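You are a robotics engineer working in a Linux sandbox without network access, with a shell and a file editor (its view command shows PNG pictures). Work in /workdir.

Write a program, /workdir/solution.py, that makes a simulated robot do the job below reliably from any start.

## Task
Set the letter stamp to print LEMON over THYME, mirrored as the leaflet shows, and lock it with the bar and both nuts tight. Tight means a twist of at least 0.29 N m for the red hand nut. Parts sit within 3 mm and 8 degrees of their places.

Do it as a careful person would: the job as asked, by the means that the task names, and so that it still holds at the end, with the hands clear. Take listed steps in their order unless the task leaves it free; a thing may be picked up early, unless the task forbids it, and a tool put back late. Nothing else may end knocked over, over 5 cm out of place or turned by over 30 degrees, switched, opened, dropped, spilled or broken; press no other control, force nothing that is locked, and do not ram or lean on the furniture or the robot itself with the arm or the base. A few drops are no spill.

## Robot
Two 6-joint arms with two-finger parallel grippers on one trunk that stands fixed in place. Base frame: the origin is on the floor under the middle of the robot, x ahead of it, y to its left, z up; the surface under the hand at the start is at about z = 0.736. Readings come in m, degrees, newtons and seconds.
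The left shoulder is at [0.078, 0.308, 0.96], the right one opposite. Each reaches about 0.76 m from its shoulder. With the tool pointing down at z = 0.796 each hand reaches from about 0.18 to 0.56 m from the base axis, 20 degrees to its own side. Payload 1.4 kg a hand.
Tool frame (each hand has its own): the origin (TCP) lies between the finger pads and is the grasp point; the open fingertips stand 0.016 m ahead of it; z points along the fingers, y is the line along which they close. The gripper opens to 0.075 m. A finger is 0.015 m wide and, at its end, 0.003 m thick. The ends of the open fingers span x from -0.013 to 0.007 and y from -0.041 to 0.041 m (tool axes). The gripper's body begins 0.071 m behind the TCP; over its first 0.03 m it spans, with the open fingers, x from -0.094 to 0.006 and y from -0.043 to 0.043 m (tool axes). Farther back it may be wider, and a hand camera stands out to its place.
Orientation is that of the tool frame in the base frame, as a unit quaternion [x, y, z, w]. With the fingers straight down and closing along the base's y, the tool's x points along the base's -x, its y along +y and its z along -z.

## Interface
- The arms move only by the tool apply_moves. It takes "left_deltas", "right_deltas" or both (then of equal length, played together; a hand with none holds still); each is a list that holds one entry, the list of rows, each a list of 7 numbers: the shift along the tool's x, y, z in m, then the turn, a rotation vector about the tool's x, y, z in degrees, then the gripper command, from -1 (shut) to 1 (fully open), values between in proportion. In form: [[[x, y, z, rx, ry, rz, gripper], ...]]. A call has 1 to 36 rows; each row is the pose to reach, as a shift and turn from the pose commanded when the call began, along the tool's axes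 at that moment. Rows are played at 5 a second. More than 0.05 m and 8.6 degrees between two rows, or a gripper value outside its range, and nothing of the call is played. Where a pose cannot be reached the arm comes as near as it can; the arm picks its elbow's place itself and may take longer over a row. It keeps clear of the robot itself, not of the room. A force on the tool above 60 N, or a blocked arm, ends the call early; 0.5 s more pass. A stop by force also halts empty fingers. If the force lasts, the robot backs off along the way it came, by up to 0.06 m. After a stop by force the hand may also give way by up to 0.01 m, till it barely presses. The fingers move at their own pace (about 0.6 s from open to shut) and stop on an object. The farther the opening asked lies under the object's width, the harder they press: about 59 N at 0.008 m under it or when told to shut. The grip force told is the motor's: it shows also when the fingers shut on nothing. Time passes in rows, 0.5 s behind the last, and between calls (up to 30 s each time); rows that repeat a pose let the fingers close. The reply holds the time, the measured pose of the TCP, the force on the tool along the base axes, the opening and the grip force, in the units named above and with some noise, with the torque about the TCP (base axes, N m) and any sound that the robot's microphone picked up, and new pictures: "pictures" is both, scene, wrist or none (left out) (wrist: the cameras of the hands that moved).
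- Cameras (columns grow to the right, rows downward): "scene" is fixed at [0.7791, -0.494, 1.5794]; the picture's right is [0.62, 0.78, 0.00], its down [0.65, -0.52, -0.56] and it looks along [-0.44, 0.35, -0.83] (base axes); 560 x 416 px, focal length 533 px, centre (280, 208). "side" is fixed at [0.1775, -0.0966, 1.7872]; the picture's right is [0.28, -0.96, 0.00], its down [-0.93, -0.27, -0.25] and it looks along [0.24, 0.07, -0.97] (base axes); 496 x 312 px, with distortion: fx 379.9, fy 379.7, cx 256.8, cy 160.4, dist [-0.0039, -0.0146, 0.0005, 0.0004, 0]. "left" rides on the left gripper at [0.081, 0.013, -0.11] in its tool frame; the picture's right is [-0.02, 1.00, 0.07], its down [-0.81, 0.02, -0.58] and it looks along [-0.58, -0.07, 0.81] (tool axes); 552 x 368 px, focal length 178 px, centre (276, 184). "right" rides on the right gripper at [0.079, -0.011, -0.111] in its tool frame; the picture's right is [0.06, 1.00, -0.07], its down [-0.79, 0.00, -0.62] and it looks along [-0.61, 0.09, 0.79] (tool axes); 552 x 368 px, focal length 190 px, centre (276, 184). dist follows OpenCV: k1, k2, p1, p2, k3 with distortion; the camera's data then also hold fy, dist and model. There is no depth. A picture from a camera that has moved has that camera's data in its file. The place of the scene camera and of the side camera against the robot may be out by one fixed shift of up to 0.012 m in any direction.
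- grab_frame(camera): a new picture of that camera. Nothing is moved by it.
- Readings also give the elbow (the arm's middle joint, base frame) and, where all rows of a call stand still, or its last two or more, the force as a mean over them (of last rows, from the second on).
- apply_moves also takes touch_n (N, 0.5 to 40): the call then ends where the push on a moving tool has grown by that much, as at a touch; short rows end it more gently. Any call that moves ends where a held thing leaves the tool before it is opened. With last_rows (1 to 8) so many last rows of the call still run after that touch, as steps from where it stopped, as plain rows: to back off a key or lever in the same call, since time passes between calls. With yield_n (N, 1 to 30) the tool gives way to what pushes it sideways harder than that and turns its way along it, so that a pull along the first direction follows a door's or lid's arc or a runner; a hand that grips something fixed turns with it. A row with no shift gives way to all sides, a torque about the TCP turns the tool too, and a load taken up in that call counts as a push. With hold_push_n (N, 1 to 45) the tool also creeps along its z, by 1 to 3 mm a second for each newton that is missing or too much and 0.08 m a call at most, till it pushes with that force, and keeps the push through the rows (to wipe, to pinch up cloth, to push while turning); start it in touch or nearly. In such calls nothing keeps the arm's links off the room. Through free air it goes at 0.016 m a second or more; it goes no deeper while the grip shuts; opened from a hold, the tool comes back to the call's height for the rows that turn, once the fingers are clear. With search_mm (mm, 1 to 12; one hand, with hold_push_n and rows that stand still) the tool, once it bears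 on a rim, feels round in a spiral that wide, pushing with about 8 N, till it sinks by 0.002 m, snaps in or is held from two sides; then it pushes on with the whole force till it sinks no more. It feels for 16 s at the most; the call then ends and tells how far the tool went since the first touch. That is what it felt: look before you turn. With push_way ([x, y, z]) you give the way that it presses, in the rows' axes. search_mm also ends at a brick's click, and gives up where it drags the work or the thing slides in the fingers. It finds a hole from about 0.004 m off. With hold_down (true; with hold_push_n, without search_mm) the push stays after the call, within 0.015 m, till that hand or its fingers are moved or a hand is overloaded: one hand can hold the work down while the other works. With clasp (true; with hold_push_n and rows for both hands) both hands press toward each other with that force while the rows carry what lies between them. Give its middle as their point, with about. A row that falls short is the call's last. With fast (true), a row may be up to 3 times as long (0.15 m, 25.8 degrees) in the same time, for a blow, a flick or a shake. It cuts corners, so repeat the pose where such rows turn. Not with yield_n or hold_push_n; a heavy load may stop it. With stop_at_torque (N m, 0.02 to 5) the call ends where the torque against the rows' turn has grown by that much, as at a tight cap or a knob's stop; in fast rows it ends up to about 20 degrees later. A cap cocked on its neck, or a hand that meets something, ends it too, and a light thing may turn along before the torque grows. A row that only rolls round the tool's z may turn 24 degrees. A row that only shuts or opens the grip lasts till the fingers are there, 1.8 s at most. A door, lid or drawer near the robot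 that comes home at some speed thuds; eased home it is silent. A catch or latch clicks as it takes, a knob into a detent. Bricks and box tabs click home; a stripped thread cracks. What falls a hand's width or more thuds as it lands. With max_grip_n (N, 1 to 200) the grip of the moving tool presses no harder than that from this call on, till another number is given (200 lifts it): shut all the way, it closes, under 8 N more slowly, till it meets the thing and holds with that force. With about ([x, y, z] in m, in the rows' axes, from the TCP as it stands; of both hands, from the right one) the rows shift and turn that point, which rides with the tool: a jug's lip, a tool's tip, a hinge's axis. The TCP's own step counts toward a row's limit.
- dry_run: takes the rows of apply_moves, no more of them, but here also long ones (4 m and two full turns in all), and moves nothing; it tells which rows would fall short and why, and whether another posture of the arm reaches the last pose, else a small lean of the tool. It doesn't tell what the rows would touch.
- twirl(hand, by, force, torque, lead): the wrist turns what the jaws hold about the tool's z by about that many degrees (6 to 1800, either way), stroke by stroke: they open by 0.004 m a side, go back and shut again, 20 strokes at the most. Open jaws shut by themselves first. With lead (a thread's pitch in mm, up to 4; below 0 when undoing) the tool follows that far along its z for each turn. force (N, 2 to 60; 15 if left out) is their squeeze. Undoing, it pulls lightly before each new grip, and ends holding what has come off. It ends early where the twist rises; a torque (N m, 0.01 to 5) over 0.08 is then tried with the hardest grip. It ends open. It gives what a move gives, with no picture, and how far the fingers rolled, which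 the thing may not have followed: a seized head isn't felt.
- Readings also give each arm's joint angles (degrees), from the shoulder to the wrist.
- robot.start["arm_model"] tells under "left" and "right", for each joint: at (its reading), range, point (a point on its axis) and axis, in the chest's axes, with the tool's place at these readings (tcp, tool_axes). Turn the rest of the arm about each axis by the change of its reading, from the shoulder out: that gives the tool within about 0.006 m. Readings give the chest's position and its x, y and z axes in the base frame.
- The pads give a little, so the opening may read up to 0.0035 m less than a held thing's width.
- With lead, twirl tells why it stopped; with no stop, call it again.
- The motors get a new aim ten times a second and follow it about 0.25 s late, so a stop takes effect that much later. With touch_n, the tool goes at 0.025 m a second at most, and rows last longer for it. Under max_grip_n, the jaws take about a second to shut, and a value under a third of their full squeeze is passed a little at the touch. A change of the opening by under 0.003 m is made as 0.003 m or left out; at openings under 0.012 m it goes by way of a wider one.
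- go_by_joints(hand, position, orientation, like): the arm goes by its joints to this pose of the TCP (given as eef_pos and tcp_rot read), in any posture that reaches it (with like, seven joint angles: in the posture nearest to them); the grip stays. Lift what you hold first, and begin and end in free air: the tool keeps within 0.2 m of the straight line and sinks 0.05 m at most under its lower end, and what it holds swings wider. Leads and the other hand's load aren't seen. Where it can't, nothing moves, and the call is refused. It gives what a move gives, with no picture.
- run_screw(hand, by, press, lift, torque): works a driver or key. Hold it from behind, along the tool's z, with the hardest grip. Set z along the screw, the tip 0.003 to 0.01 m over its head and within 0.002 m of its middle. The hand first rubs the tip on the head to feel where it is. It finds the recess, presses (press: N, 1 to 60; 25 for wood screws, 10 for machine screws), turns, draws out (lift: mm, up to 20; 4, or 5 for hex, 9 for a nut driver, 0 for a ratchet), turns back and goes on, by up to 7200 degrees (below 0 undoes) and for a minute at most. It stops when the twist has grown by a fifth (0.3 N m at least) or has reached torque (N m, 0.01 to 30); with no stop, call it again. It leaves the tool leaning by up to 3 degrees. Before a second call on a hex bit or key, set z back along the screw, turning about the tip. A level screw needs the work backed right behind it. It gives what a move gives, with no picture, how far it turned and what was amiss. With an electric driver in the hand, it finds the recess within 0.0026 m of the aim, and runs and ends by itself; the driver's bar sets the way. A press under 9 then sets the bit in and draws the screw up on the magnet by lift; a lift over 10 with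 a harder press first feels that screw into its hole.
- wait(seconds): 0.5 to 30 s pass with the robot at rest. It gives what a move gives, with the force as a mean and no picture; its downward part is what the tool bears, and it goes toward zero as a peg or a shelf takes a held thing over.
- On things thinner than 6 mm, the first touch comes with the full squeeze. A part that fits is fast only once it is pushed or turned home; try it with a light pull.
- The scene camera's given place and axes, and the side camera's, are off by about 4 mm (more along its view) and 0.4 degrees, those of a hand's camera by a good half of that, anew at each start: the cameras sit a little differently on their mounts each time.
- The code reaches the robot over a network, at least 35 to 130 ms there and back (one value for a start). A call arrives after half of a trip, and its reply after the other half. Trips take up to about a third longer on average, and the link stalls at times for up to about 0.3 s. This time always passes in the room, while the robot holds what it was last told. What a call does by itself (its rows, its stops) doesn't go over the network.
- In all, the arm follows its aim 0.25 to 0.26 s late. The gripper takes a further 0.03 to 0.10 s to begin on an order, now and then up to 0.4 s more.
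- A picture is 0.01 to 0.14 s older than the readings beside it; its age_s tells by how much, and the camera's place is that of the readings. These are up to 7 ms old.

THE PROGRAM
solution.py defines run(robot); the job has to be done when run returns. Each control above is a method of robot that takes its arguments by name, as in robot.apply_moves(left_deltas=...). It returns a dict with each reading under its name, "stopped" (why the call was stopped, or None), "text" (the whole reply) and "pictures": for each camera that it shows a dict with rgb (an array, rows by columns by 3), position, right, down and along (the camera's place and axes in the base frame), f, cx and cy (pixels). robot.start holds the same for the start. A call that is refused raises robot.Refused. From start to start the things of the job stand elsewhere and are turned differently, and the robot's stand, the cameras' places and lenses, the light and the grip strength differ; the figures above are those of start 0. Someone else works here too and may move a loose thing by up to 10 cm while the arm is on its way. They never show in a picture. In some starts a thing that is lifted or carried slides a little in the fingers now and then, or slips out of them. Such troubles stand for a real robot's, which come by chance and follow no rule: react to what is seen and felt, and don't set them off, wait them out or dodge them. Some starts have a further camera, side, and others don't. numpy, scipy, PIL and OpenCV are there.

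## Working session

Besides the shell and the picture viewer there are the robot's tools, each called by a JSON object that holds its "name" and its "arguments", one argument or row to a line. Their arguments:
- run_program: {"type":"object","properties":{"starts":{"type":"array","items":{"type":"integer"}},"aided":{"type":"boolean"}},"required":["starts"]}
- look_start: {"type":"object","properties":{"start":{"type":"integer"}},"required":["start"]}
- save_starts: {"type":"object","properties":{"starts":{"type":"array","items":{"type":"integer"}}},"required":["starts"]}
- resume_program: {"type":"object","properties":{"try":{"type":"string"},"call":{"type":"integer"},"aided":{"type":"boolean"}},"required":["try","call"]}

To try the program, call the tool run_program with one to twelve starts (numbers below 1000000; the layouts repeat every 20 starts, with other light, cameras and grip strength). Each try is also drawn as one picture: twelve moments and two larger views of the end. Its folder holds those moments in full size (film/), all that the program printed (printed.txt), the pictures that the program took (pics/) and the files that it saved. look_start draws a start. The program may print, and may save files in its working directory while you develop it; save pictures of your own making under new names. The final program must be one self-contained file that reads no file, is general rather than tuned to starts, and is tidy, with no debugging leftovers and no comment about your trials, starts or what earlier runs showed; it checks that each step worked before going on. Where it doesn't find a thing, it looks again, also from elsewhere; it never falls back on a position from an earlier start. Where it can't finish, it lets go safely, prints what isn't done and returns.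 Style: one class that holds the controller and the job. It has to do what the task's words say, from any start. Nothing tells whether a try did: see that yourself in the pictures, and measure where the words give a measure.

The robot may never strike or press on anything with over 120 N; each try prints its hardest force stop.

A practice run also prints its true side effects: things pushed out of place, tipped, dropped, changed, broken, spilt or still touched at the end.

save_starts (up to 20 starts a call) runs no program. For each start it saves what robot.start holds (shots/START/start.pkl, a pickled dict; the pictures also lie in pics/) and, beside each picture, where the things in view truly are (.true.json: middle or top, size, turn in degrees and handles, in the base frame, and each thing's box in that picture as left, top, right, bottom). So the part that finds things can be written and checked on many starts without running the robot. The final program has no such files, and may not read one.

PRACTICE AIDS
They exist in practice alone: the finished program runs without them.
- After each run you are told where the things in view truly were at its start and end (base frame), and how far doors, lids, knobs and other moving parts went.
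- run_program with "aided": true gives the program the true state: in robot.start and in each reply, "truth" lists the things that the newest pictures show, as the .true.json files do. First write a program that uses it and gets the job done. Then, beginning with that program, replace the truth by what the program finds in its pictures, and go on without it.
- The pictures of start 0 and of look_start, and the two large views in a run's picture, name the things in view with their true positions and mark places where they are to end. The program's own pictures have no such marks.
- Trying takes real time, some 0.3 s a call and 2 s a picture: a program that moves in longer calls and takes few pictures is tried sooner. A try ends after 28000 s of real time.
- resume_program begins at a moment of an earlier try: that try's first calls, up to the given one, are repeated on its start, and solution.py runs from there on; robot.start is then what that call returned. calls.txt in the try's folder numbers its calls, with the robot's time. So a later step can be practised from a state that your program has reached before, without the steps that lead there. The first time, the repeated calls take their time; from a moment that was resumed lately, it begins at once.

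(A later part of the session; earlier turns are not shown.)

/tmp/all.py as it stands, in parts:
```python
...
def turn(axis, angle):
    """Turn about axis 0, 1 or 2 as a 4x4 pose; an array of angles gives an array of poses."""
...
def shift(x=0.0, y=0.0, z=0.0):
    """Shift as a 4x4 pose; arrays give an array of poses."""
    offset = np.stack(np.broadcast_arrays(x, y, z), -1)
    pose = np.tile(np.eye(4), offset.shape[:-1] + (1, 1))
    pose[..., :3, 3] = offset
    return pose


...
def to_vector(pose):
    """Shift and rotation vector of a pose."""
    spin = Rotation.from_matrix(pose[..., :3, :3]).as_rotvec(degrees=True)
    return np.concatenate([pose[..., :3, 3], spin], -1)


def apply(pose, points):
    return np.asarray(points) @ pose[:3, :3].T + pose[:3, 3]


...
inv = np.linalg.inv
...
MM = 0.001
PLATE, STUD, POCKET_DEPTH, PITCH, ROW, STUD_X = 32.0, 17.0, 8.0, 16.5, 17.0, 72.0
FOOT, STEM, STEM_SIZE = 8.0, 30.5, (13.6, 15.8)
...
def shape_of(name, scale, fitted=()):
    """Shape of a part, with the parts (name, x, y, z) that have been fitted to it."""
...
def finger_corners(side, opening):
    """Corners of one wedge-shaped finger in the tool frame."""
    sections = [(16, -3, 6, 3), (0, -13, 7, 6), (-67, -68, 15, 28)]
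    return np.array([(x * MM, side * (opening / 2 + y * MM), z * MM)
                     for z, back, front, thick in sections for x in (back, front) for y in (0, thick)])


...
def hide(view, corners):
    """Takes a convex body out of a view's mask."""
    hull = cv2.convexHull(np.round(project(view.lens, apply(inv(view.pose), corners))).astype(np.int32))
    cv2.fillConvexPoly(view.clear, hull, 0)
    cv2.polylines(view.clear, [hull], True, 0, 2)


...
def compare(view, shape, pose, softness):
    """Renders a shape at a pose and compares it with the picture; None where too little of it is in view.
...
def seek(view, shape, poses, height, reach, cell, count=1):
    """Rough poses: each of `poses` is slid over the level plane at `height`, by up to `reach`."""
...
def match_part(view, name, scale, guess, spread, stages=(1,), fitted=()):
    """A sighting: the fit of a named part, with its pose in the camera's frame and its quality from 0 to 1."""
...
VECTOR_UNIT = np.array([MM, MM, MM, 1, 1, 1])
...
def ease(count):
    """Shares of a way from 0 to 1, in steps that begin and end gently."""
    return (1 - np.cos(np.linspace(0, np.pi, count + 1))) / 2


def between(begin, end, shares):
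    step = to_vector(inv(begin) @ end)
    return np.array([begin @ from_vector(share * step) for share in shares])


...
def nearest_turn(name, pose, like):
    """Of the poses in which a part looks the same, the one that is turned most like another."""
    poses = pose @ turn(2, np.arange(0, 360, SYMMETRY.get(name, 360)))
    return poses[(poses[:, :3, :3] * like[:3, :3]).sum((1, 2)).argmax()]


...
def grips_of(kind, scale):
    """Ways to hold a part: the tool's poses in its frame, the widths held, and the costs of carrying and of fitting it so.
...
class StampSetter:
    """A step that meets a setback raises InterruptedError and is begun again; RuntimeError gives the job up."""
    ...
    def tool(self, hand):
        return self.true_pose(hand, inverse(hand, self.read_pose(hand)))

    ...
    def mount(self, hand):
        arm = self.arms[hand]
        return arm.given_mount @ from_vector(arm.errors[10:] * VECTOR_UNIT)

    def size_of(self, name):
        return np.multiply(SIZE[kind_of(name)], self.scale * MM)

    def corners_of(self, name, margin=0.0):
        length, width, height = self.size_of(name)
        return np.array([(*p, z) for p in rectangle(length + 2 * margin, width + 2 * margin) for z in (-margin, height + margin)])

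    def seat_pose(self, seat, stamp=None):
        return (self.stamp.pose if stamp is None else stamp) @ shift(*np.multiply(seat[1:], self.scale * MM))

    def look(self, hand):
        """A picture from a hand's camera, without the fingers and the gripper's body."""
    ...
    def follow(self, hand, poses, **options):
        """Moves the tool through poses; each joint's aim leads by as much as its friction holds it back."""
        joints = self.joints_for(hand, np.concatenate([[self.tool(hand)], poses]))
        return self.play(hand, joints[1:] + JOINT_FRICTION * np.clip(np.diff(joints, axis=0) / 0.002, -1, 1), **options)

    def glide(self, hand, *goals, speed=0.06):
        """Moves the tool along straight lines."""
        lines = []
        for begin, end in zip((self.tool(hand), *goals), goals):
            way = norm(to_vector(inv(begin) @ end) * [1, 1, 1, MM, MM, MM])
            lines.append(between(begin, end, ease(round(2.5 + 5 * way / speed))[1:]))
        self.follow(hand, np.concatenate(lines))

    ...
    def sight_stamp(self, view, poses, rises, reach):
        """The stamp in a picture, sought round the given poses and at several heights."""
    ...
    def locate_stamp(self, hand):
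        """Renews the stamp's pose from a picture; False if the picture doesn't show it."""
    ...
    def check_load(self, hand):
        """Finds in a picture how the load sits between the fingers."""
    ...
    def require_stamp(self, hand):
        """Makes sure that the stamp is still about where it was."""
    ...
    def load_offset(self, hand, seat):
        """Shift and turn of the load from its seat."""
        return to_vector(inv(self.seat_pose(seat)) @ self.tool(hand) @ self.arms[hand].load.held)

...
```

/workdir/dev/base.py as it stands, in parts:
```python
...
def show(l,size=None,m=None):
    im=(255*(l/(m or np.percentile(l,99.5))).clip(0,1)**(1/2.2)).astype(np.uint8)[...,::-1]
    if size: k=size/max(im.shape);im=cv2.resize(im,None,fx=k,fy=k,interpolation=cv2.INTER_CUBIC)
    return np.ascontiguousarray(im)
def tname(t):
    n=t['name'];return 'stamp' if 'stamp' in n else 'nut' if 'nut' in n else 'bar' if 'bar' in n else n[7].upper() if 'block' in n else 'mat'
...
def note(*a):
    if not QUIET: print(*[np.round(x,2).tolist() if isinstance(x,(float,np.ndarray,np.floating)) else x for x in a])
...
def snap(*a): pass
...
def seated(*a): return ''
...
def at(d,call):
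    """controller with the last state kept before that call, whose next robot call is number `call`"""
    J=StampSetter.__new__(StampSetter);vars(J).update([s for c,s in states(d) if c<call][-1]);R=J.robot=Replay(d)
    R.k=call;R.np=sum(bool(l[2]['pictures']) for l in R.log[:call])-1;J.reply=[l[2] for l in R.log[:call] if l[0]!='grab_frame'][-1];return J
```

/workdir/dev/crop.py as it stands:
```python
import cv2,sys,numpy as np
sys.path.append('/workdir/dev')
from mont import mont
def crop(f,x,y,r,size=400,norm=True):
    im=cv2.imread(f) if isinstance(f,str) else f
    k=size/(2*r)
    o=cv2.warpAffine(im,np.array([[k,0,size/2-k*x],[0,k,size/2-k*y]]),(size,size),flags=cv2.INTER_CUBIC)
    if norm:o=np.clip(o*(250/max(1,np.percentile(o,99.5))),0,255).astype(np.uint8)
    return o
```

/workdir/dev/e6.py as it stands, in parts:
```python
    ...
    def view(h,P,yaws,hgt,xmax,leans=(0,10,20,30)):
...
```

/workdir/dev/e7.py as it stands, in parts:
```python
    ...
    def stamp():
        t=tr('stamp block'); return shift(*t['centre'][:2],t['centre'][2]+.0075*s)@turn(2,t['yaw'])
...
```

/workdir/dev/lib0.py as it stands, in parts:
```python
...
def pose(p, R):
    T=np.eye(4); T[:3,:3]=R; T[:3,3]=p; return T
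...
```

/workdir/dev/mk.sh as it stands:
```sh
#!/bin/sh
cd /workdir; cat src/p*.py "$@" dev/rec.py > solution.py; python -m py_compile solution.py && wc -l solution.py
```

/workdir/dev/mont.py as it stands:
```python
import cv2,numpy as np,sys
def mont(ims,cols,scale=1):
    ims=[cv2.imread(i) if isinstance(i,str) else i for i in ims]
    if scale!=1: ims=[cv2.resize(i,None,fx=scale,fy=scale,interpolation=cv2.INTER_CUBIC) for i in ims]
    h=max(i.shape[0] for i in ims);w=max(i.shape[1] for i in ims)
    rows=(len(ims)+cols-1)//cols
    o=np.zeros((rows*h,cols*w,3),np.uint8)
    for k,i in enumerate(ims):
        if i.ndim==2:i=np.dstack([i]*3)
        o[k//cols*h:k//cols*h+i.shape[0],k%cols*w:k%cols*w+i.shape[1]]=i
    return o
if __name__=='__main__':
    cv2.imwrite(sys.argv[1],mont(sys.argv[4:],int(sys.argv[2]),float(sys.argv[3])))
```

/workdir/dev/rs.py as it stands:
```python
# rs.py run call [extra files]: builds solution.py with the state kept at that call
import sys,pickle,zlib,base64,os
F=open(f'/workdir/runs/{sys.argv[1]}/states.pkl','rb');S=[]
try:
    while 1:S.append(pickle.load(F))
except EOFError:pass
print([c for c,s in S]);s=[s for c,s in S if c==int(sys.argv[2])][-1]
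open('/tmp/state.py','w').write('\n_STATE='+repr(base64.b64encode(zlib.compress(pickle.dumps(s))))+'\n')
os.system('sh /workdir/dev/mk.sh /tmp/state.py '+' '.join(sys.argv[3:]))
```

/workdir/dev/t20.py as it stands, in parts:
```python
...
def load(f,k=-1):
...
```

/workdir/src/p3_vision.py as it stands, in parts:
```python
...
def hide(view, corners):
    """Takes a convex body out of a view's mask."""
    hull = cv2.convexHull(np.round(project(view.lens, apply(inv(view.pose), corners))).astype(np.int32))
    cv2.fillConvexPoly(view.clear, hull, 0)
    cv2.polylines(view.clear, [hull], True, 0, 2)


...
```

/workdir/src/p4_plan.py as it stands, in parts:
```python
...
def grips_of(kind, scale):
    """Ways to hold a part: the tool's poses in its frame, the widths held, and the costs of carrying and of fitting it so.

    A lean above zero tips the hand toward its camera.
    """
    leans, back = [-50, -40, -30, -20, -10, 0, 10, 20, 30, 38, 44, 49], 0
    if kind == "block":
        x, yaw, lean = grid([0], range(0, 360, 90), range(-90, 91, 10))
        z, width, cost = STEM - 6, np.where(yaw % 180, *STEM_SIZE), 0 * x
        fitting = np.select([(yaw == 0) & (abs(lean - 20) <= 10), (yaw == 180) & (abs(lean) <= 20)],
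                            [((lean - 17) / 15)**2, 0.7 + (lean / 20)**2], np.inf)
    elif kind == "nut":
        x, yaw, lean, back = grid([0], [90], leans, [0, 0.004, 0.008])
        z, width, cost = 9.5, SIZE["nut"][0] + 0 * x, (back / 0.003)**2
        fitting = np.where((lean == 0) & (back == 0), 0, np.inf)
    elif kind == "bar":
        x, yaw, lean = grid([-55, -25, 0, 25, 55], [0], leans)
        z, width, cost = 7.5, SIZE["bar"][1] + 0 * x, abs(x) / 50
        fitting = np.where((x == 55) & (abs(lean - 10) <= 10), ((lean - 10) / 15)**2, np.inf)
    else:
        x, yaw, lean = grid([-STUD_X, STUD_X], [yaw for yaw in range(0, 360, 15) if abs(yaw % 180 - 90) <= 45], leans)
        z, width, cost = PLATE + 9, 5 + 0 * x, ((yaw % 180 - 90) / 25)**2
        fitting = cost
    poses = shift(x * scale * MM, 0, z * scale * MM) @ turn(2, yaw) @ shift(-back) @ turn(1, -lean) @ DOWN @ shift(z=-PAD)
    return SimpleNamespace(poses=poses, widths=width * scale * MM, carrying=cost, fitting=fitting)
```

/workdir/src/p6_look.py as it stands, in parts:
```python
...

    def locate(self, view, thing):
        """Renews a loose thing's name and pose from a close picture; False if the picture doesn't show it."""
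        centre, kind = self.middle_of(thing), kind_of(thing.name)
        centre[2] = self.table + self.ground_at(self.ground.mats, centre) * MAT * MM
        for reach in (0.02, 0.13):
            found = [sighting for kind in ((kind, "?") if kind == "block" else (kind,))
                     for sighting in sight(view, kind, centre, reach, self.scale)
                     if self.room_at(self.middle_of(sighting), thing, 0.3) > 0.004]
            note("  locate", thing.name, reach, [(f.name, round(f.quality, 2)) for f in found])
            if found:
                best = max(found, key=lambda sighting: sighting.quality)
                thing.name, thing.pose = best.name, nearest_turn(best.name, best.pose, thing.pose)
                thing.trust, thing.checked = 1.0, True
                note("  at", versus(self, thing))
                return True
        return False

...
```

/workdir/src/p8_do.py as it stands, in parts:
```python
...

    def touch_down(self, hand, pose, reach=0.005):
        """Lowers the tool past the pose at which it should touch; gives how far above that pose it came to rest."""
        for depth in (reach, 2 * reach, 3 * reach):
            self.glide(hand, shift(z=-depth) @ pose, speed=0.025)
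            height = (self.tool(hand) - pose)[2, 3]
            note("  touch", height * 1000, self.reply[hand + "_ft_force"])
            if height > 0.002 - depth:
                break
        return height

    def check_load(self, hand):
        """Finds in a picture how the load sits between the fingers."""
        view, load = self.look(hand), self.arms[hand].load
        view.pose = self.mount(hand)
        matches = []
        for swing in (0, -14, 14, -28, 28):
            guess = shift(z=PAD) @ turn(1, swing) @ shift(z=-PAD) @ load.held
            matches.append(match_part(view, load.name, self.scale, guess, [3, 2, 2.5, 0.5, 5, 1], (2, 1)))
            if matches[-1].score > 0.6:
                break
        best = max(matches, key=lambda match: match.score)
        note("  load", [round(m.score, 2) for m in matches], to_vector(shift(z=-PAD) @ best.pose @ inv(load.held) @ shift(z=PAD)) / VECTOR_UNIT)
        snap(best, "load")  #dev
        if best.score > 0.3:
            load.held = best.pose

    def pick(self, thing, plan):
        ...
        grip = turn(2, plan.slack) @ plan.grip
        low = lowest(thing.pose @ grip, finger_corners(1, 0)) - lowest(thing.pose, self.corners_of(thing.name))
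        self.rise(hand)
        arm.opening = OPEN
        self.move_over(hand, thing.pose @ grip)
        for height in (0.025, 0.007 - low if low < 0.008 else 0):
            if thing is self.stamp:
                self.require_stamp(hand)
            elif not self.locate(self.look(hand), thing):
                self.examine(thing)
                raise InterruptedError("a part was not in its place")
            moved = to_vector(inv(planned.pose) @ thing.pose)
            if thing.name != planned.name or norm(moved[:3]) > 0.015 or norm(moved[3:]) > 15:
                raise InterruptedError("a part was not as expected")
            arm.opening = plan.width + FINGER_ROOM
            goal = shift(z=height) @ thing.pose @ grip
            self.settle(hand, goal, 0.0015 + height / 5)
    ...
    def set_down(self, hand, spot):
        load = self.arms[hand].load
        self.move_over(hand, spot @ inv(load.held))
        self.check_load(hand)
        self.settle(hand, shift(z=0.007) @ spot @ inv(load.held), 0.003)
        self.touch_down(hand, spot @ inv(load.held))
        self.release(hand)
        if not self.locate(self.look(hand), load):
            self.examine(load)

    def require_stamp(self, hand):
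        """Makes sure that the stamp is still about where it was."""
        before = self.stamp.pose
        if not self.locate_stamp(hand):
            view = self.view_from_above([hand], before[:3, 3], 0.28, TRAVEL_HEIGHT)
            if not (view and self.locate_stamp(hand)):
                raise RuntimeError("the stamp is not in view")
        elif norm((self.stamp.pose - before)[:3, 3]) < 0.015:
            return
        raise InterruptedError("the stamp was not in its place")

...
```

View /workdir/dev/a.png

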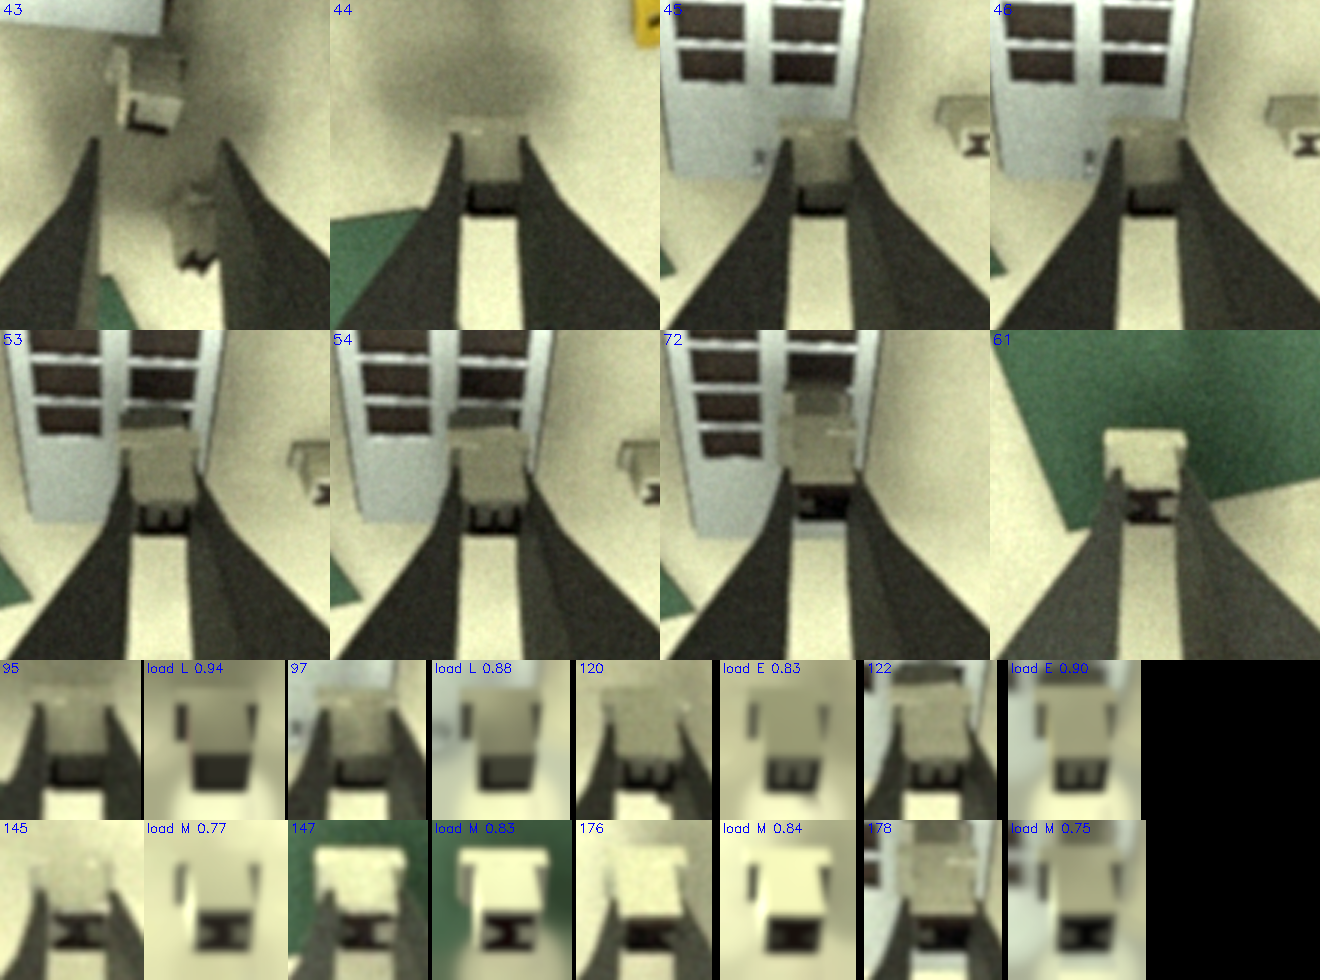

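```bash
cd /workdir && python - <<'E'
import re
def sub(f,a,b):
    s=open(f).read();assert s.count(a)==1,(f,a,s.count(a));open(f,'w').write(s.replace(a,b))
def method(f,name,new):
    s=open(f).read();m=re.search(r'^    def '+name+r'\(.*?(?=^    def |^    # ---|^def |^class |\Z)',s,re.S|re.M);assert m,name
    open(f,'w').write(s[:m.start()]+(new.strip('\n')+'\n'+('\n' if m.end()<len(s) else '') if new.strip() else '')+s[m.end():])
open('dev/ed.py','w').write('''import re,glob
def _file(pat):
    F=[f for f in sorted(glob.glob('/workdir/src/p*.py')) if re.search(pat,open(f).read(),re.M)];assert len(F)==1,(pat,F);return F[0]
def sub(a,b):
    f=_file(re.escape(a));s=open(f).read();assert s.count(a)==1,(f,a,s.count(a));open(f,'w').write(s.replace(a,b))
def method(name,new):
    f=_file(r'^    def '+name+r'\\(');s=open(f).read();m=re.search(r'^    def '+name+r'\\(.*?(?=\\n+    def |\\n+    # ---|\\n+def |\\n+class |\\n*\\Z)',s,re.S|re.M)
    a,b=s[:m.start()],s[m.end():]
    open(f,'w').write(a+new.strip('\\n')+b if new.strip() else a.rstrip('\\n')+b)
def function(name,new):
    f=_file(r'^def '+name+r'\\(');s=open(f).read();m=re.search(r'^def '+name+r'\\(.*?(?=\\n+[^\\s]|\\n*\\Z)',s,re.S|re.M)
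    a,b=s[:m.start()],s[m.end():]
    open(f,'w').write(a+new.strip('\\n')+b if new.strip() else a.rstrip('\\n')+b)
''')
E
python - <<'E'
exec(open('/workdir/dev/ed.py').read())
sub('''        z, width, cost = STEM - 6, np.where''','''        z, back, width, cost = STEM - 6, 0.0015, np.where''')
sub('''    def locate(self, view, thing):''','''    def confirm(self, view, thing):
        """Refines a loose thing's place from a close picture; False if the picture doesn't show it there, turned that way."""
        top, coarse = thing.pose[2, 3] + self.size_of(thing.name)[2] * thing.pose[2, 2], thing.name == "bar"
        found = seek(view, shape_of(thing.name, self.scale), thing.pose[None], top, 0.012, 0.002 if coarse else 0.001)
        matches = [match_part(view, thing.name, self.scale, guess, (4, 4, 1.5, 0.5, 0.5, 1.5), (2, 1) if coarse else (1,))
                   for guess in [thing.pose] + [guess for _, guess in found]]
        best = max(matches, key=lambda match: match.quality)
        note("  confirm", thing.name, [m.quality for m in matches], best.score, best.detail, best.seen, to_vector(inv(thing.pose) @ best.pose) / VECTOR_UNIT)
        snap(best, "confirm")  #dev
        if best.quality > 0.45:
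            thing.pose = best.pose
        return best.quality > 0.45

    def locate(self, view, thing):''')
sub('''            elif not self.locate(self.look(hand), thing):''','''            elif not self.confirm(self.look(hand), thing):''')
sub('''        if not self.locate(self.look(hand), load):''','''        if not self.confirm(self.look(hand), load):''')
sub('[3, 2, 2.5, 0.5, 5, 1]','[3, 2, 1.5, 0.3, 1, 0.3]')
sub('cv2.polylines(view.clear, [hull], True, 0, 2)','cv2.polylines(view.clear, [hull], True, 0, 3)')
method('touch_down','''
    def contact_height(self, hand, aimed):
        """How far above the pose aimed at lies what the tool presses on; the readings miss a third of the arm's give."""
        return 1.5 * (self.tool(hand) - aimed)[2, 3]

    def touch_down(self, hand, pose):
        """Lowers the tool past the pose at which it should touch; gives how far above that pose it did."""
        for depth in (0.005, 0.009, 0.013):
            self.glide(hand, shift(z=-depth) @ pose, speed=0.025)
            pressed = self.contact_height(hand, shift(z=-depth) @ pose)
            note("  touch", (pressed - depth) * 1000, "pressed", pressed * 1000, self.reply[hand + "_ft_force"])
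            if pressed > 0.003:
                break
        return pressed - depth
''')
E
cat > dev/x_ins.py <<'E'


def _spy(J,hand,seat,*tag):
    J.robot.grab_frame(camera=hand);a=J.arms[hand]
    note('   SPY',*tag,'est',J.load_offset(hand,seat)/VECTOR_UNIT,J.reply[hand+'_ft_force'],seated(J,seat))
def _try(self,hand,seat,side,err,tilt=(20,12),off=(4.5,4.5),push=6,dither=3,spy=False):
    length, width, _ = self.size_of("?");load=self.arms[hand].load
    corner = np.array([-length / 2, side * width / 2, 0]);top=POCKET_DEPTH*self.scale*MM
    def tilted(across, along, height, share=1.0, yaw=0):
        place = corner + np.multiply([across, -side * along, height], MM)
        return shift(z=top)@turn(2,yaw)@shift(*place) @ turn(1, -tilt[0] * share) @ turn(0, -side * tilt[1] * share) @ shift(*-corner)
    self.require_stamp(hand);self.glide(hand,self.seat_pose(seat)@tilted(-6,0,8,0)@inv(load.held))
    self.check_load(hand);self.require_stamp(hand)
    grip=inv(load.held);pocket=self.seat_pose(seat)
    h=self.touch_down(hand,pocket@tilted(-6,0,0,0)@grip)
    ray=(self.tool(hand)@self.mount(hand)-pocket)[:3,3]
    pocket=shift(*ray/ray[2]*h)@pocket@shift(err[0]*MM,err[1]*MM)
    self.glide(hand,pocket@tilted(-5,0,5,0)@grip,pocket@tilted(-2,off[1],5)@grip,speed=0.04)
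    self.glide(hand,pocket@tilted(*off,3)@grip,speed=0.02)
    if spy:_spy(self,hand,seat,'above')
    d=min((14.6-.5-off[0])*np.tan(np.radians(tilt[0])),(24.5-off[1])*np.tan(np.radians(tilt[1])))
    steps=[(*off,-d-1.5),(-push,-push,-d-3),(-push,-push,-9,0)]+([(-push/2,-push/2,-11,0,dither),(0,0,-12,0,-dither)] if dither else [])+[(0,0,-13,0)]
    if spy:
        for a,b in zip([(*off,3)]+steps,steps):
            self.follow(hand,between(pocket@tilted(*a)@grip,pocket@tilted(*b)@grip,ease(7))[1:]);_spy(self,hand,seat,b)
    else: self.glide(hand,*(pocket@tilted(*s)@grip for s in steps),speed=0.025)
    z=self.contact_height(hand,pocket@tilted(0,0,-13,0)@grip)*1000-13
    _spy(self,hand,seat,'RESULT',tilt,push,dither,'side',side,'err',err,'h',h*1000,'z',z)
    return z
def _ins(self, hand, seat, side):
    def up():
        self.glide(hand,shift(z=0.02)@self.seat_pose(seat)@inv(self.arms[hand].load.held),speed=0.03)
    if len(self.fitted)==0:
        _try(self,hand,seat,side,(0,0),spy=True);up()
        for tilt in ((20,12),(14,9)):
            for err in ((0,0),(3,3),(-3,3),(3,-3),(-3,-3)):
                _try(self,hand,seat,side,err,tilt);up()
    else:
        for err in ((0,0),(3,3),(-3,3),(3,-3),(-3,-3)):
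            _try(self,hand,seat,side,err);up()
        raise RuntimeError('stop')
    return _try(self,hand,seat,side,(0,0))<-4
StampSetter.insert_block=_ins
E
python dev/rs.py 016_start0 87 dev/x_ins.py
```

```text
1557 solution.py
[2, 65, 67, 69, 73, 87, 112, 137, 157, 159, 161, 166, 168]
```

{"name": "resume_program", "arguments": {
  "try": "016_start0",
  "call": 87,
  "aided": true
}}

```text
start 0: the program ran to its end; ended at 473 s after 215 calls; force stops 0; side effects: ls type1 is still touched; picture: runs/018_start0/film.png
truly, at the start (base frame, m): letter stamp block middle [0.448, -0.168, 0.759], turned 13.0 degrees; letter l block middle [0.328, -0.05, 0.752], turned 63.0 degrees; letter e block middle [0.446, 0.005, 0.752], turned -38.0 degrees; letter m block middle [0.471, -0.073, 0.752], turned 161.0 degrees; letter o block middle [0.52, -0.031, 0.752], turned 110.0 degrees; letter n block middle [0.423, 0.264, 0.756], turned 131.0 degrees; letter t block middle [0.41, -0.036, 0.752], turned -160.0 degrees; letter h block middle [0.328, 0.016, 0.752], turned -36.0 degrees; letter y block middle [0.556, 0.106, 0.752], turned -44.0 degrees; letter m block middle [0.509, -0.432, 0.752], turned -114.0 degrees; letter e block middle [0.339, -0.328, 0.752], turned 88.0 degrees; brass lock bar middle [0.266, -0.101, 0.74], turned -86.0 degrees; red hand nut middle [0.418, 0.339, 0.742], turned 141.0 degrees; red hand nut middle [0.277, -0.267, 0.742], turned 25.0 degrees; short type mat middle [0.446, -0.315, 0.738], turned -90.0 degrees; letter r block middle [0.48, 0.185, 0.756], turned -88.0 degrees
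truly, at the end (base frame, m): letter stamp block middle [0.364, -0.072, 0.759], turned -21.0 degrees; letter l block middle [0.398, -0.069, 0.774], turned -21.0 degrees; letter e block middle [0.369, -0.113, 0.874], turned -25.0 degrees; letter m block middle [0.471, -0.073, 0.752], turned 161.0 degrees; letter o block middle [0.52, -0.031, 0.752], turned 110.0 degrees; letter n block middle [0.423, 0.264, 0.756], turned 131.0 degrees; letter t block middle [0.41, -0.036, 0.752], turned -160.0 degrees; letter h block middle [0.328, 0.016, 0.752], turned -36.0 degrees; letter y block middle [0.556, 0.106, 0.752], turned -44.0 degrees; letter m block middle [0.509, -0.432, 0.752], turned -114.0 degrees; letter e block middle [0.339, -0.328, 0.752], turned 88.0 degrees; brass lock bar middle [0.266, -0.101, 0.74], turned -86.0 degrees; red hand nut middle [0.418, 0.339, 0.742], turned 141.0 degrees; red hand nut middle [0.277, -0.267, 0.742], turned 25.0 degrees; short type mat middle [0.446, -0.315, 0.738], turned -90.0 degrees; letter a block middle [0.41, 0.135, 0.756], turned -95.0 degrees
~~^^^^
  File "solution.py", line 1458, in run
    StampSetter(robot).work()
    ~~~~~~~~~~~~~~~~~~~~~~~^^
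  File "solution.py", line 1453, in work
    self.persist(self.fit_part, seat)
    ~~~~~~~~~~~~^^^^^^^^^^^^^^^^^^^^^
  File "solution.py", line 1444, in persist
    self.recover()
    ~~~~~~~~~~~~^^
  File "solution.py", line 1433, in recover
    raise RuntimeError("held")
RuntimeError: held
```

```bash
cd /workdir && grep -v -e settle -e keep runs/018_start0/notes.txt | grep '^\[' | cut -c1-220 | sed 's/^\[\([0-9]*\) \(p[0-9]*\) [0-9]*s\] */\1 \2 /'
```

```text
2 p2 berth -0.11 work [3.9] [0.37 -0.13] -19.94 from [0.37 -0.13] -19.94 None 0 []
2 p2 plan L right cost 3.91 take 3.63 grip 10 slack 10 tilt 7.96 direct
4 p3 confirm L [0.6 0.6] 0.63 0.95 1 [0.28 1.3 -1.3 -0.16 -0.03 -0.31]
6 p4 confirm L [0.63 0.64] 0.72 0.89 1 [-0.53 -0.25 -0.92 0.11 -0.22 2.3]
8 p4 grip 14 14.59 59.2
10 p5 load [0.8] [-5 0.55 2.6 -0 -1.7 -0.07]
12 p6 load [0.86] [-0.08 -0.19 0.22 -0.01 -0.92 -0.03]
13 p7 stamp [0.84] 0.95 [0.84 -1.3 0.74 0.2 0.27 0.26]
15 p8 load [0.76] [0.85 -0.07 -1.3 0.05 0.37 -0.06]
16 p9 stamp [0.79] 0.89 [-1.8 1.5 -0.57 0.04 -0.01 -0.02]
17 p9 touch -3.65 pressed 1.35 [0.4 -0.1 6.1]
18 p9 touch -2.71 pressed 6.29 [0.6 -0.2 13.3]
21 p10 SPY above est [4.2 -4.8 11.7 -12.1 -19.7 -2] [-6.7 -4.2 1.6] true [-8.3, 1.4, 12.5] yaw 1 tilt 24
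23 p11 SPY [4.5 4.5 -5] est [6.2 -3.4 4.2 -11.6 -20.1 -2.3] [0.8 1.4 2] true [-4.8, 1.1, 5.5] yaw 0 tilt 24
25 p12 SPY [-6 -6 -6.5] est [-1.3 2.6 4.1 -12.8 -20.9 -1.9] [-2.9 -4.4 3.8] true [-5.5, 2.9, 4.5] yaw 0 tilt 25
27 p13 SPY [-6 -6 -9 0] est [-2.8 4.8 -3.8 -0.48 -0.34 0.09] [-6.3 -3.5 2.8] true [-0.3, 0.1, 0.5] yaw 0 tilt 2
29 p14 SPY [-3 -3 -11 0 3] est [-2.3 4.6 -4.4 0.32 0.43 2.1] [-5.8 -1.6 7.8] true [-0.3, 0.1, 0.5] yaw 2 tilt 1
31 p15 SPY [0 0 -12 0 -3] est [-0.9 2.5 -4.6 0.3 0.93 -2.4] [-6.5 -1 9] true [1.0, -0.4, 0.5] yaw -2 tilt 1
33 p16 SPY [0 0 -13 0] est [-2 3.3 -4.9 0.72 1 -0.08] [2.9 1.6 12.6] true [-0.3, 0.1, 0.5] yaw 0 tilt 1
34 p17 SPY RESULT [20 12] 6 3 side 1 err [0 0] h -2.71 z -7.76 est [-2 3.3 -4.9 0.72 1 -0.08] [2.9 1.6 12.6] true [-0.3, 0.1, 0.5] yaw 0 tilt 1
36 p18 stamp [0.84] 0.9 [-4.3 3.6 1.1 0.19 -0.34 -0.6]
38 p19 load [0.81] [-1.6 0.27 2 -0.05 -1.2 -0.05]
39 p20 stamp [0.81] 0.89 [-1.3 0.49 -0.13 -0.1 0.13 0.1]
40 p20 touch -4.75 pressed 0.25 [-0.6 -1.4 2.2]
41 p20 touch -6.35 pressed 2.65 [-5.4 -2.6 8.3]
42 p20 touch -5.07 pressed 7.93 [1.3 0.2 16]
46 p21 SPY RESULT [20 12] 6 3 side 1 err [0 0] h -5.07 z -8.49 est [1.7 1.7 -7.7 0.38 0.6 -0.23] [-2.5 0.1 9.7] true [-0.2, -0.3, 0.5] yaw 1 tilt 1
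48 p22 stamp [0.84] 0.9 [-4 3.3 0.02 0.1 -0.03 -1.1]
50 p23 load [0.69] [0.62 -0.27 -0.8 -0.01 0.83 -0.03]
51 p24 stamp [0.82] 0.89 [-0.8 -0.88 -0.38 -0.28 -0.11 0.16]
52 p24 touch -4.86 pressed 0.14 [-0.6 -0.4 3.3]
53 p24 touch -5 pressed 4 [3 0.4 11]
57 p25 SPY RESULT [20 12] 6 3 side 1 err [3 3] h -5 z -6.96 est [3.4 5.5 -6.6 0.47 0.83 0.02] [-4.1 -2.2 10.3] true [-0.2, -0.3, 0.5] yaw 0 tilt 1
59 p26 stamp [0.82] 0.9 [-0.58 5.1 0.26 0.27 0.01 0.25]
61 p27 load [0.76] [-0.68 0.22 1.1 0 -0.37 -0.03]
62 p28 stamp [0.84] 0.89 [-0.62 -0.75 -0.71 -0.25 0.26 -0.12]
63 p28 touch -5.13 pressed -0.13 [0.4 -0.9 2.3]
64 p28 touch -5.39 pressed 3.61 [-1.9 -1.6 9.6]
68 p29 SPY RESULT [20 12] 6 3 side 1 err [-3 3] h -5.39 z 2.14 est [-1.3 5.7 -0.95 0.56 0.66 0.05] [1.9 -0.4 23.8] true [-6.0, 0.7, 7.5] yaw 0 tilt 1
70 p30 stamp [0.81] 0.89 [1.4 4.9 0.88 0.24 -0.09 -0.14]
72 p31 load [0.79] [-0.98 0.05 1.4 -0.05 -1.1 -0.03]
73 p32 stamp [0.66] 0.89 [-2.3 0.23 -0.73 -0.38 0.02 0.19]
74 p32 touch -4.06 pressed 0.94 [-1.3 -1.8 2.9]
75 p32 touch -6.86 pressed 2.14 [-6.2 -4.1 4.8]
76 p32 touch -6.04 pressed 6.96 [0.6 0.8 11.9]
80 p33 SPY RESULT [20 12] 6 3 side 1 err [3 -3] h -6.04 z 0.99 est [5.4 -2.9 -2.4 -0.21 0.53 0.34] [-1.7 -0.4 21.8] true [-0.6, -4.7, 7.5] yaw 0 tilt 1
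82 p34 stamp [0.81] 0.9 [-0.55 2 1 0.27 -0.11 0.3]
84 p35 load [0.76] [1.4 -0.13 -1.9 -0.03 1.7 -0.01]
85 p36 stamp [0.82] 0.89 [-0.52 -0.24 -0.07 0.01 -0.01 0.15]
86 p36 touch -4.29 pressed 0.71 [1.2 -0.6 3.7]
87 p36 touch -5.91 pressed 3.09 [1.4 0.2 7.7]
91 p37 SPY RESULT [20 12] 6 3 side 1 err [-3 -3] h -5.91 z 1.93 est [0.2 -0.61 -1.6 0.36 0.64 0.4] [-1.4 -1.1 25.7] true [-6.1, -4.2, 7.5] yaw 0 tilt 1
93 p38 stamp [0.81] 0.89 [2.7 4.1 -0.71 0.11 0.03 -0.01]
95 p39 load [0.77] [-0.21 0.15 0.15 -0.06 -0.16 0.01]
96 p40 stamp [0.83] 0.89 [-0.49 -0.6 -0.17 -0.35 0.47 0.14]
97 p40 touch -5.79 pressed -0.79 [-3.6 -2.9 1.6]
98 p40 touch -5.16 pressed 3.84 [-1.3 -1.4 11.7]
102 p41 SPY RESULT [14 9] 6 3 side 1 err [0 0] h -5.16 z -6.4 est [-0.62 3.4 -6.5 0.59 1.1 -0.07] [-2.7 0 10.6] true [-0.2, -0.3, 0.5] yaw 1 tilt 1
104 p42 stamp [0.83] 0.9 [-5.6 4.5 0.86 0.46 -0.48 -0.53]
106 p43 load [0.72] [-0.62 0.24 0.9 -0.05 -0.13 -0.03]
107 p44 stamp [0.83] 0.89 [-0.82 -0.2 0.1 -0.21 0.02 0.13]
108 p44 touch -4.65 pressed 0.35 [0.4 -1.3 3.1]
109 p44 touch -7.28 pressed 1.72 [-4.3 -2.1 4.2]
110 p44 touch -6.49 pressed 6.51 [-1.7 -1.2 12.5]
114 p45 SPY RESULT [14 9] 6 3 side 1 err [3 3] h -6.49 z -7.74 est [3.8 6 -8.7 0.53 1.2 0.02] [-5.8 -1.2 10.3] true [-0.1, -0.6, 0.5] yaw 1 tilt 1
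116 p46 stamp [0.17 0.84] 0.9 [-2.8 7.4 -0.11 0.21 0.08 -1]
118 p47 load [0.7] [1.2 -0.33 -1.8 0 1 0.01]
119 p48 stamp [0.82] 0.89 [-0.98 -1.3 -0.61 -0.48 -0.1 0.06]
120 p48 touch -4.77 pressed 0.23 [-0.1 -0.9 1.7]
121 p48 touch -4.27 pressed 4.73 [-3 -2.9 8.1]
125 p49 SPY RESULT [14 9] 6 3 side 1 err [-3 3] h -4.27 z 1.34 est [0.42 3.6 -0.32 0.06 -0.02 0.09] [1.1 -0.4 25.4] true [-2.6, 2.6, 7.5] yaw 0 tilt 2
127 p50 stamp [0.64] 0.89 [1.7 0.63 0.83 0.39 -0.19 -0.15]
129 p51 load [0.83] [-1.4 0.12 2 -0.05 -1.5 -0.03]
130 p52 stamp [0.81] 0.9 [-1.4 0.87 -0.21 0.18 -0.01 0.21]
131 p52 touch -4.66 pressed 0.34 [-3.1 -2.2 2.3]
132 p52 touch -7.22 pressed 1.78 [1.3 1 5.5]
133 p52 touch -6.68 pressed 6.32 [-5.5 -3 11.7]
137 p53 SPY RESULT [14 9] 6 3 side 1 err [3 -3] h -6.68 z 1.29 est [5.3 -1.7 -2.9 0.32 0.87 0.35] [1 0.4 23.2] true [-0.0, -3.4, 7.5] yaw 0 tilt 1
139 p54 stamp [0.81] 0.89 [-0.46 0.75 -0.09 -0.36 0.29 0.06]
141 p55 load [0.7] [1.3 -0.35 -2 0.03 1.3 -0.02]
142 p56 stamp [0.83] 0.89 [-0.69 -0.46 -0.99 -0.29 0.3 0.12]
143 p56 touch -4.59 pressed 0.41 [-0.7 -1.1 2.4]
144 p56 touch -3.94 pressed 5.06 [-0.2 -1.5 10.1]
148 p57 SPY RESULT [14 9] 6 3 side 1 err [-3 -3] h -3.94 z 1.45 est [-1.9 -4.7 0.02 -0.09 0.74 0.25] [-1.8 -3.4 24.8] true [-4.3, -6.2, 7.5] yaw 0 tilt 1
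150 p58 stamp [0.81] 0.89 [0.66 1.3 1.2 0.1 -0.45 0.02]
152 p59 load [0.74] [-0.22 0.72 0.25 -0.11 -0.5 0.02]
153 p60 stamp [0.84] 0.89 [-0.67 -0.35 -0.24 0.06 0.17 0.09]
154 p60 touch -3.9 pressed 1.1 [-1.3 0 3]
155 p60 touch -5.85 pressed 3.15 [4.6 3 10.3]
159 p61 SPY RESULT [20 12] 6 3 side 1 err [0 0] h -5.85 z -6.34 est [0.55 3.1 -7.1 0.46 0.99 -0.08] [1 0.3 14] true [-0.5, 0.3, 0.5] yaw 0 tilt 0
165 p62 stamp [0.84] 0.99 [-3.6 2.9 -0.44 -0.03 -0.11 -0.66]
165 p62 FITTED [L 33 17 24] true [-0.1, -0.6, 0.5] yaw 1 tilt 0
165 p62 plan E right cost 0.31 take 0.03 grip 10 slack 0 tilt 10.69 direct
167 p63 confirm E [0.73 0.73] 0.8 0.92 1 [0.51 -0.14 -1.1 0.1 -0.23 1.2]
169 p64 confirm E [0.79 0.79] 0.85 0.93 1 [-0.67 -0.4 -0.27 0.31 0.37 0.74]
173 p64 grip 14 14.59 59.4
175 p65 load [0.95] [-2.3 -0.02 0.33 0.01 -0.13 -0.03]
177 p66 load [0.92] [-0.45 0.12 0.64 0.03 0.39 -0.05]
178 p67 stamp [0.67] 0.91 [0.85 -0.08 0.95 0.11 0.19 -0.56]
180 p68 load [0.73] [0.46 -0.08 -0.57 0.01 0.82 0.01]
181 p69 stamp [0.62] 0.88 [-2 -0.52 -1.9 -0.43 0.33 0.62]
182 p69 touch -0.89 pressed 4.11 [-4.2 -4.5 11.1]
186 p70 SPY RESULT [20 12] 6 3 side 1 err [0 0] h -0.89 z 0.82 est [-4.2 -0.54 2.6 -0.02 1.1 0.42] [-0.7 1 27.4] true [-0.7, -1.2, 7.5] yaw 0 tilt 1
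188 p71 stamp [0.79] 0.88 [-2.9 3.7 1.5 0.36 -0.53 0.84]
190 p72 load [0.87] [-0.27 0.01 -0.52 0.07 -0.44 -0.02]
191 p73 stamp [0.51] 0.88 [-1.8 0.09 -0.24 -0.33 0.31 0.32]
192 p73 touch -1.72 pressed 3.28 [-4.9 -4.9 9.6]
196 p74 SPY RESULT [20 12] 6 3 side 1 err [3 3] h -1.72 z -7.05 est [3.4 4.3 -3.4 0.12 0.36 -0] [-2.8 -0.6 12.2] true [-0.8, -0.6, 0.5] yaw 0 tilt 0
198 p75 stamp [0.76] 0.87 [1.9 5.4 0.32 0.26 -0.36 0.2]
200 p76 load [0.52 0.63] [-1.6 -0.11 -0.2 0.01 -13.9 -0.03]
201 p77 stamp [0.48] 0.89 [-1.2 -0.73 -1.2 -0.66 0.57 0.15]
202 p77 touch -0.24 pressed 4.76 [-3.3 -3.4 9.1]
206 p78 SPY RESULT [20 12] 6 3 side 1 err [-3 3] h -0.24 z 3.63 est [-11.6 0.79 5 -0.07 2.6 -0.15] [3.6 0.1 21.4] true [-5.5, -2.4, 8.5] yaw -1 tilt 17
208 p79 stamp [0.44 0.79] 0.85 [-7.1 3.8 1.5 0.91 -0.64 0.31]
210 p80 load [0.34 0.47 0.81] [0.76 0.34 1.3 -0.02 13.6 -0.01]
211 p81 stamp [0.43] 0.81 [-2.1 1.3 -0.13 0.17 0.09 0.24]
215 p83 stamp [0.84] 0.95 [0.58 0.04 -0.11 1.2 0.42 0.2]
215 p83 SETBACK the stamp was not in its place
215 p83 cpu 23.93
```

```bash
cd /workdir && cat > dev/t23.py <<'E'
exec(open('/workdir/dev/base.py').read())
ims=[]
J=at('018_start0',178);L=[t for t in J.things if t.name=='E'][0];g=grips_of('block',J.scale);L.held=inv(g.poses[10]);J.arms['right'].load=L
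for c in (178,181,191):
    K=at('018_start0',c);J.robot,J.reply=K.robot,K.reply
    J.locate_stamp('right');l,m,u=compare.debug;mx=np.percentile(l,99.5)
    e=abs(l-m)*u[...,None]
    ims+=[show(l,420,mx),show(m*u[...,None],420,mx),show(e,420,mx)]
cv2.imwrite('/workdir/dev/a.png',mont(ims,9))
E
python dev/t23.py
```

```text
  stamp [np.float64(0.67)] 0.91 [0.91, -0.09, 0.96, 0.12, 0.09, -0.56]
  stamp [np.float64(0.81)] 0.88 [-2.13, -0.54, -1.95, -0.5, 0.52, 0.63]
  stamp [np.float64(0.79)] 0.88 [-4.67, 3.79, 1.33, 0.12, -0.22, 1.16]
```

View /workdir/dev/a.png

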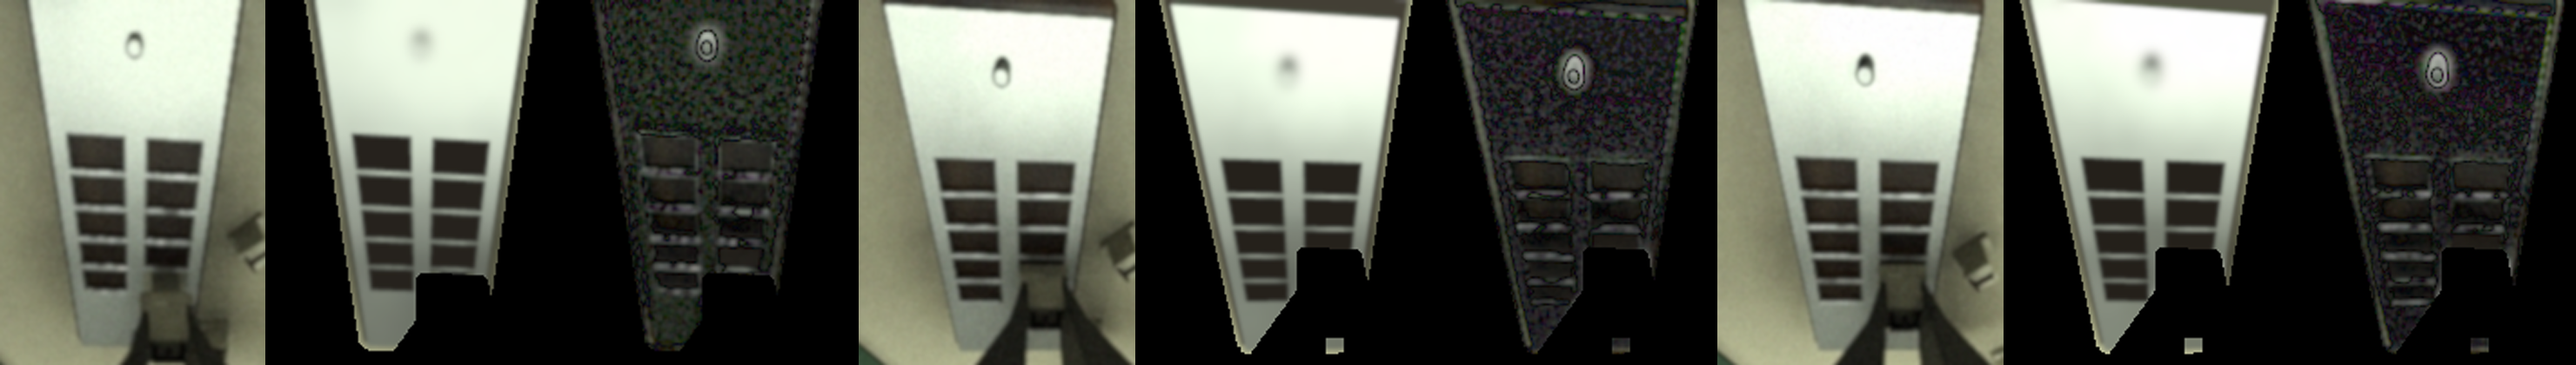

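```bash
cd /workdir && python - <<'E'
exec(open('/workdir/dev/ed.py').read())
method('locate_stamp','''
    def locate_stamp(self, view):
        """Renews the stamp's pose from a picture; False if the picture doesn't show it."""
        load = self.arms[view.hand].load
        if load and load is not self.stamp:
            for corners in (apply(load.held, self.corners_of(load.name, 0.002)), [*finger_corners(-1, load.width), *finger_corners(1, load.width)]):
                hide(view, apply(self.tool(view.hand), corners))
        found = [match_part(view, "stamp", self.scale, self.stamp.pose, [8, 8, 6, 1.5, 1.5, 4], (2, 1), self.fitted)]
        found += self.sight_stamp(view, self.stamp.pose @ turn(2, [-5, 0, 5]), [0], 0.03)
        if max(sighting.quality for sighting in found) < 0.6:
            found += self.sight_stamp(view, self.stamp.pose @ turn(2, np.arange(0, 360, 8)), [0], 0.14)
        best = max(found, key=lambda sighting: sighting.quality)
        note("  stamp", [f.quality for f in found], best.seen, to_vector(inv(self.stamp.pose) @ best.pose) / VECTOR_UNIT)
        if best.quality > 0.45:
            self.stamp.pose = best.pose if self.fitted else nearest_turn("stamp", best.pose, self.stamp.pose)
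        return best.quality > 0.45
''')
sub("if not self.locate_stamp(hand):","if not self.locate_stamp(self.look(hand)):")
sub("view and self.locate_stamp(hand)","view and self.locate_stamp(view)")
sub('[3, 2, 1.5, 0.3, 1, 0.3]','[3, 2, 0.3, 0.3, 0.6, 0.3]')
sub('''        best = max(matches, key=lambda match: match.score)
        note("  load"''','''        best = max(matches, key=lambda match: match.score + 0.2 * (match is matches[0]))
        note("  load"''')
E
cat > dev/x_ins.py <<'E'


def _spy(J,hand,seat,*tag):
    J.robot.grab_frame(camera=hand);a=J.arms[hand];s=[t for t in _R.log[-1][2]['truth'] if tname(t)=='stamp'][0]
    note('   SPY',*tag,'est',(J.load_offset(hand,seat)/VECTOR_UNIT)[:3],J.reply[hand+'_ft_force'][2],seated(J,seat),'stamp',apply(inv(J.stamp.pose),s['centre'])[:2]*1000)
def _try(self,hand,seat,side,err,tilt=(18,11),off=(7,4),push=9,spy=False):
    length, width, _ = self.size_of("?");load=self.arms[hand].load
    corner = np.array([-length / 2, side * width / 2, 0]);top=POCKET_DEPTH*self.scale*MM
    def tilted(across, along, height, share=1.0, yaw=0):
        place = corner + np.multiply([across, -side * along, height], MM)
        return shift(z=top)@turn(2,yaw)@shift(*place) @ turn(1, -tilt[0] * share) @ turn(0, -side * tilt[1] * share) @ shift(*-corner)
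    self.require_stamp(hand);self.glide(hand,self.seat_pose(seat)@tilted(-7,0,8,0)@inv(load.held))
    self.check_load(hand);self.require_stamp(hand)
    pocket=self.seat_pose(seat)
    h=self.touch_down(hand,pocket@tilted(-7,0,0,0)@inv(load.held))
    tool=self.tool(hand);ray=(tool@self.mount(hand)-pocket)[:3,3]
    load.held=inv(tool)@shift(*-ray/ray[2]*h)@tool@load.held;grip=inv(load.held)
    pocket=pocket@shift(err[0]*MM,err[1]*MM)
    self.glide(hand,pocket@tilted(-5,0,5,0)@grip,pocket@tilted(-2,off[1],5)@grip,pocket@tilted(*off,3)@grip,speed=0.04)
    if spy:_spy(self,hand,seat,'above')
    steps=[(*off,-4),(off[0],-push,-4),(-push,3-push,-6),(3-push,3-push,-9,0),(-3,-3,-10,0,2.5),(3,3,-10,0,-2.5),(0,0,-13,0)]
    if spy:
        for a,b in zip([(*off,3)]+steps,steps):
            self.follow(hand,between(pocket@tilted(*a)@grip,pocket@tilted(*b)@grip,ease(7))[1:]);_spy(self,hand,seat,b)
    else: self.glide(hand,*(pocket@tilted(*s)@grip for s in steps),speed=0.025)
    z=self.contact_height(hand,pocket@tilted(0,0,-13,0)@grip)*1000-13
    _spy(self,hand,seat,'RESULT',tilt,'err',err,'h',h*1000,'z',z)
    return z
def _ins(self, hand, seat, side):
    def up():
        self.glide(hand,shift(z=0.025)@self.tool(hand),speed=0.03)
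    _try(self,hand,seat,side,(0,0),spy=True);up()
    for err in ((3,3),(-3,3),(3,-3),(-3,-3),(0,0),(0,-2),(-2,0)):
        _try(self,hand,seat,side,err);up()
    if len(self.fitted): raise RuntimeError('stop')
    return _try(self,hand,seat,side,(0,0))<-4
StampSetter.insert_block=_ins
E
cat > dev/nt.sh <<'E'
#!/bin/sh
# nt.sh run [grep -E pattern] : short notes
grep -E -e "${2:-.}" /workdir/runs/$1/notes.txt | grep -v -e settle -e keep | sed 's/^\[\([0-9]*\) \(p[0-9]*\) [0-9]*s\] */\1 \2 /' | cut -c1-${3:-200}
E
python dev/rs.py 016_start0 87 dev/x_ins.py
```

```text
1553 solution.py
[2, 65, 67, 69, 73, 87, 112, 137, 157, 159, 161, 166, 168]
```

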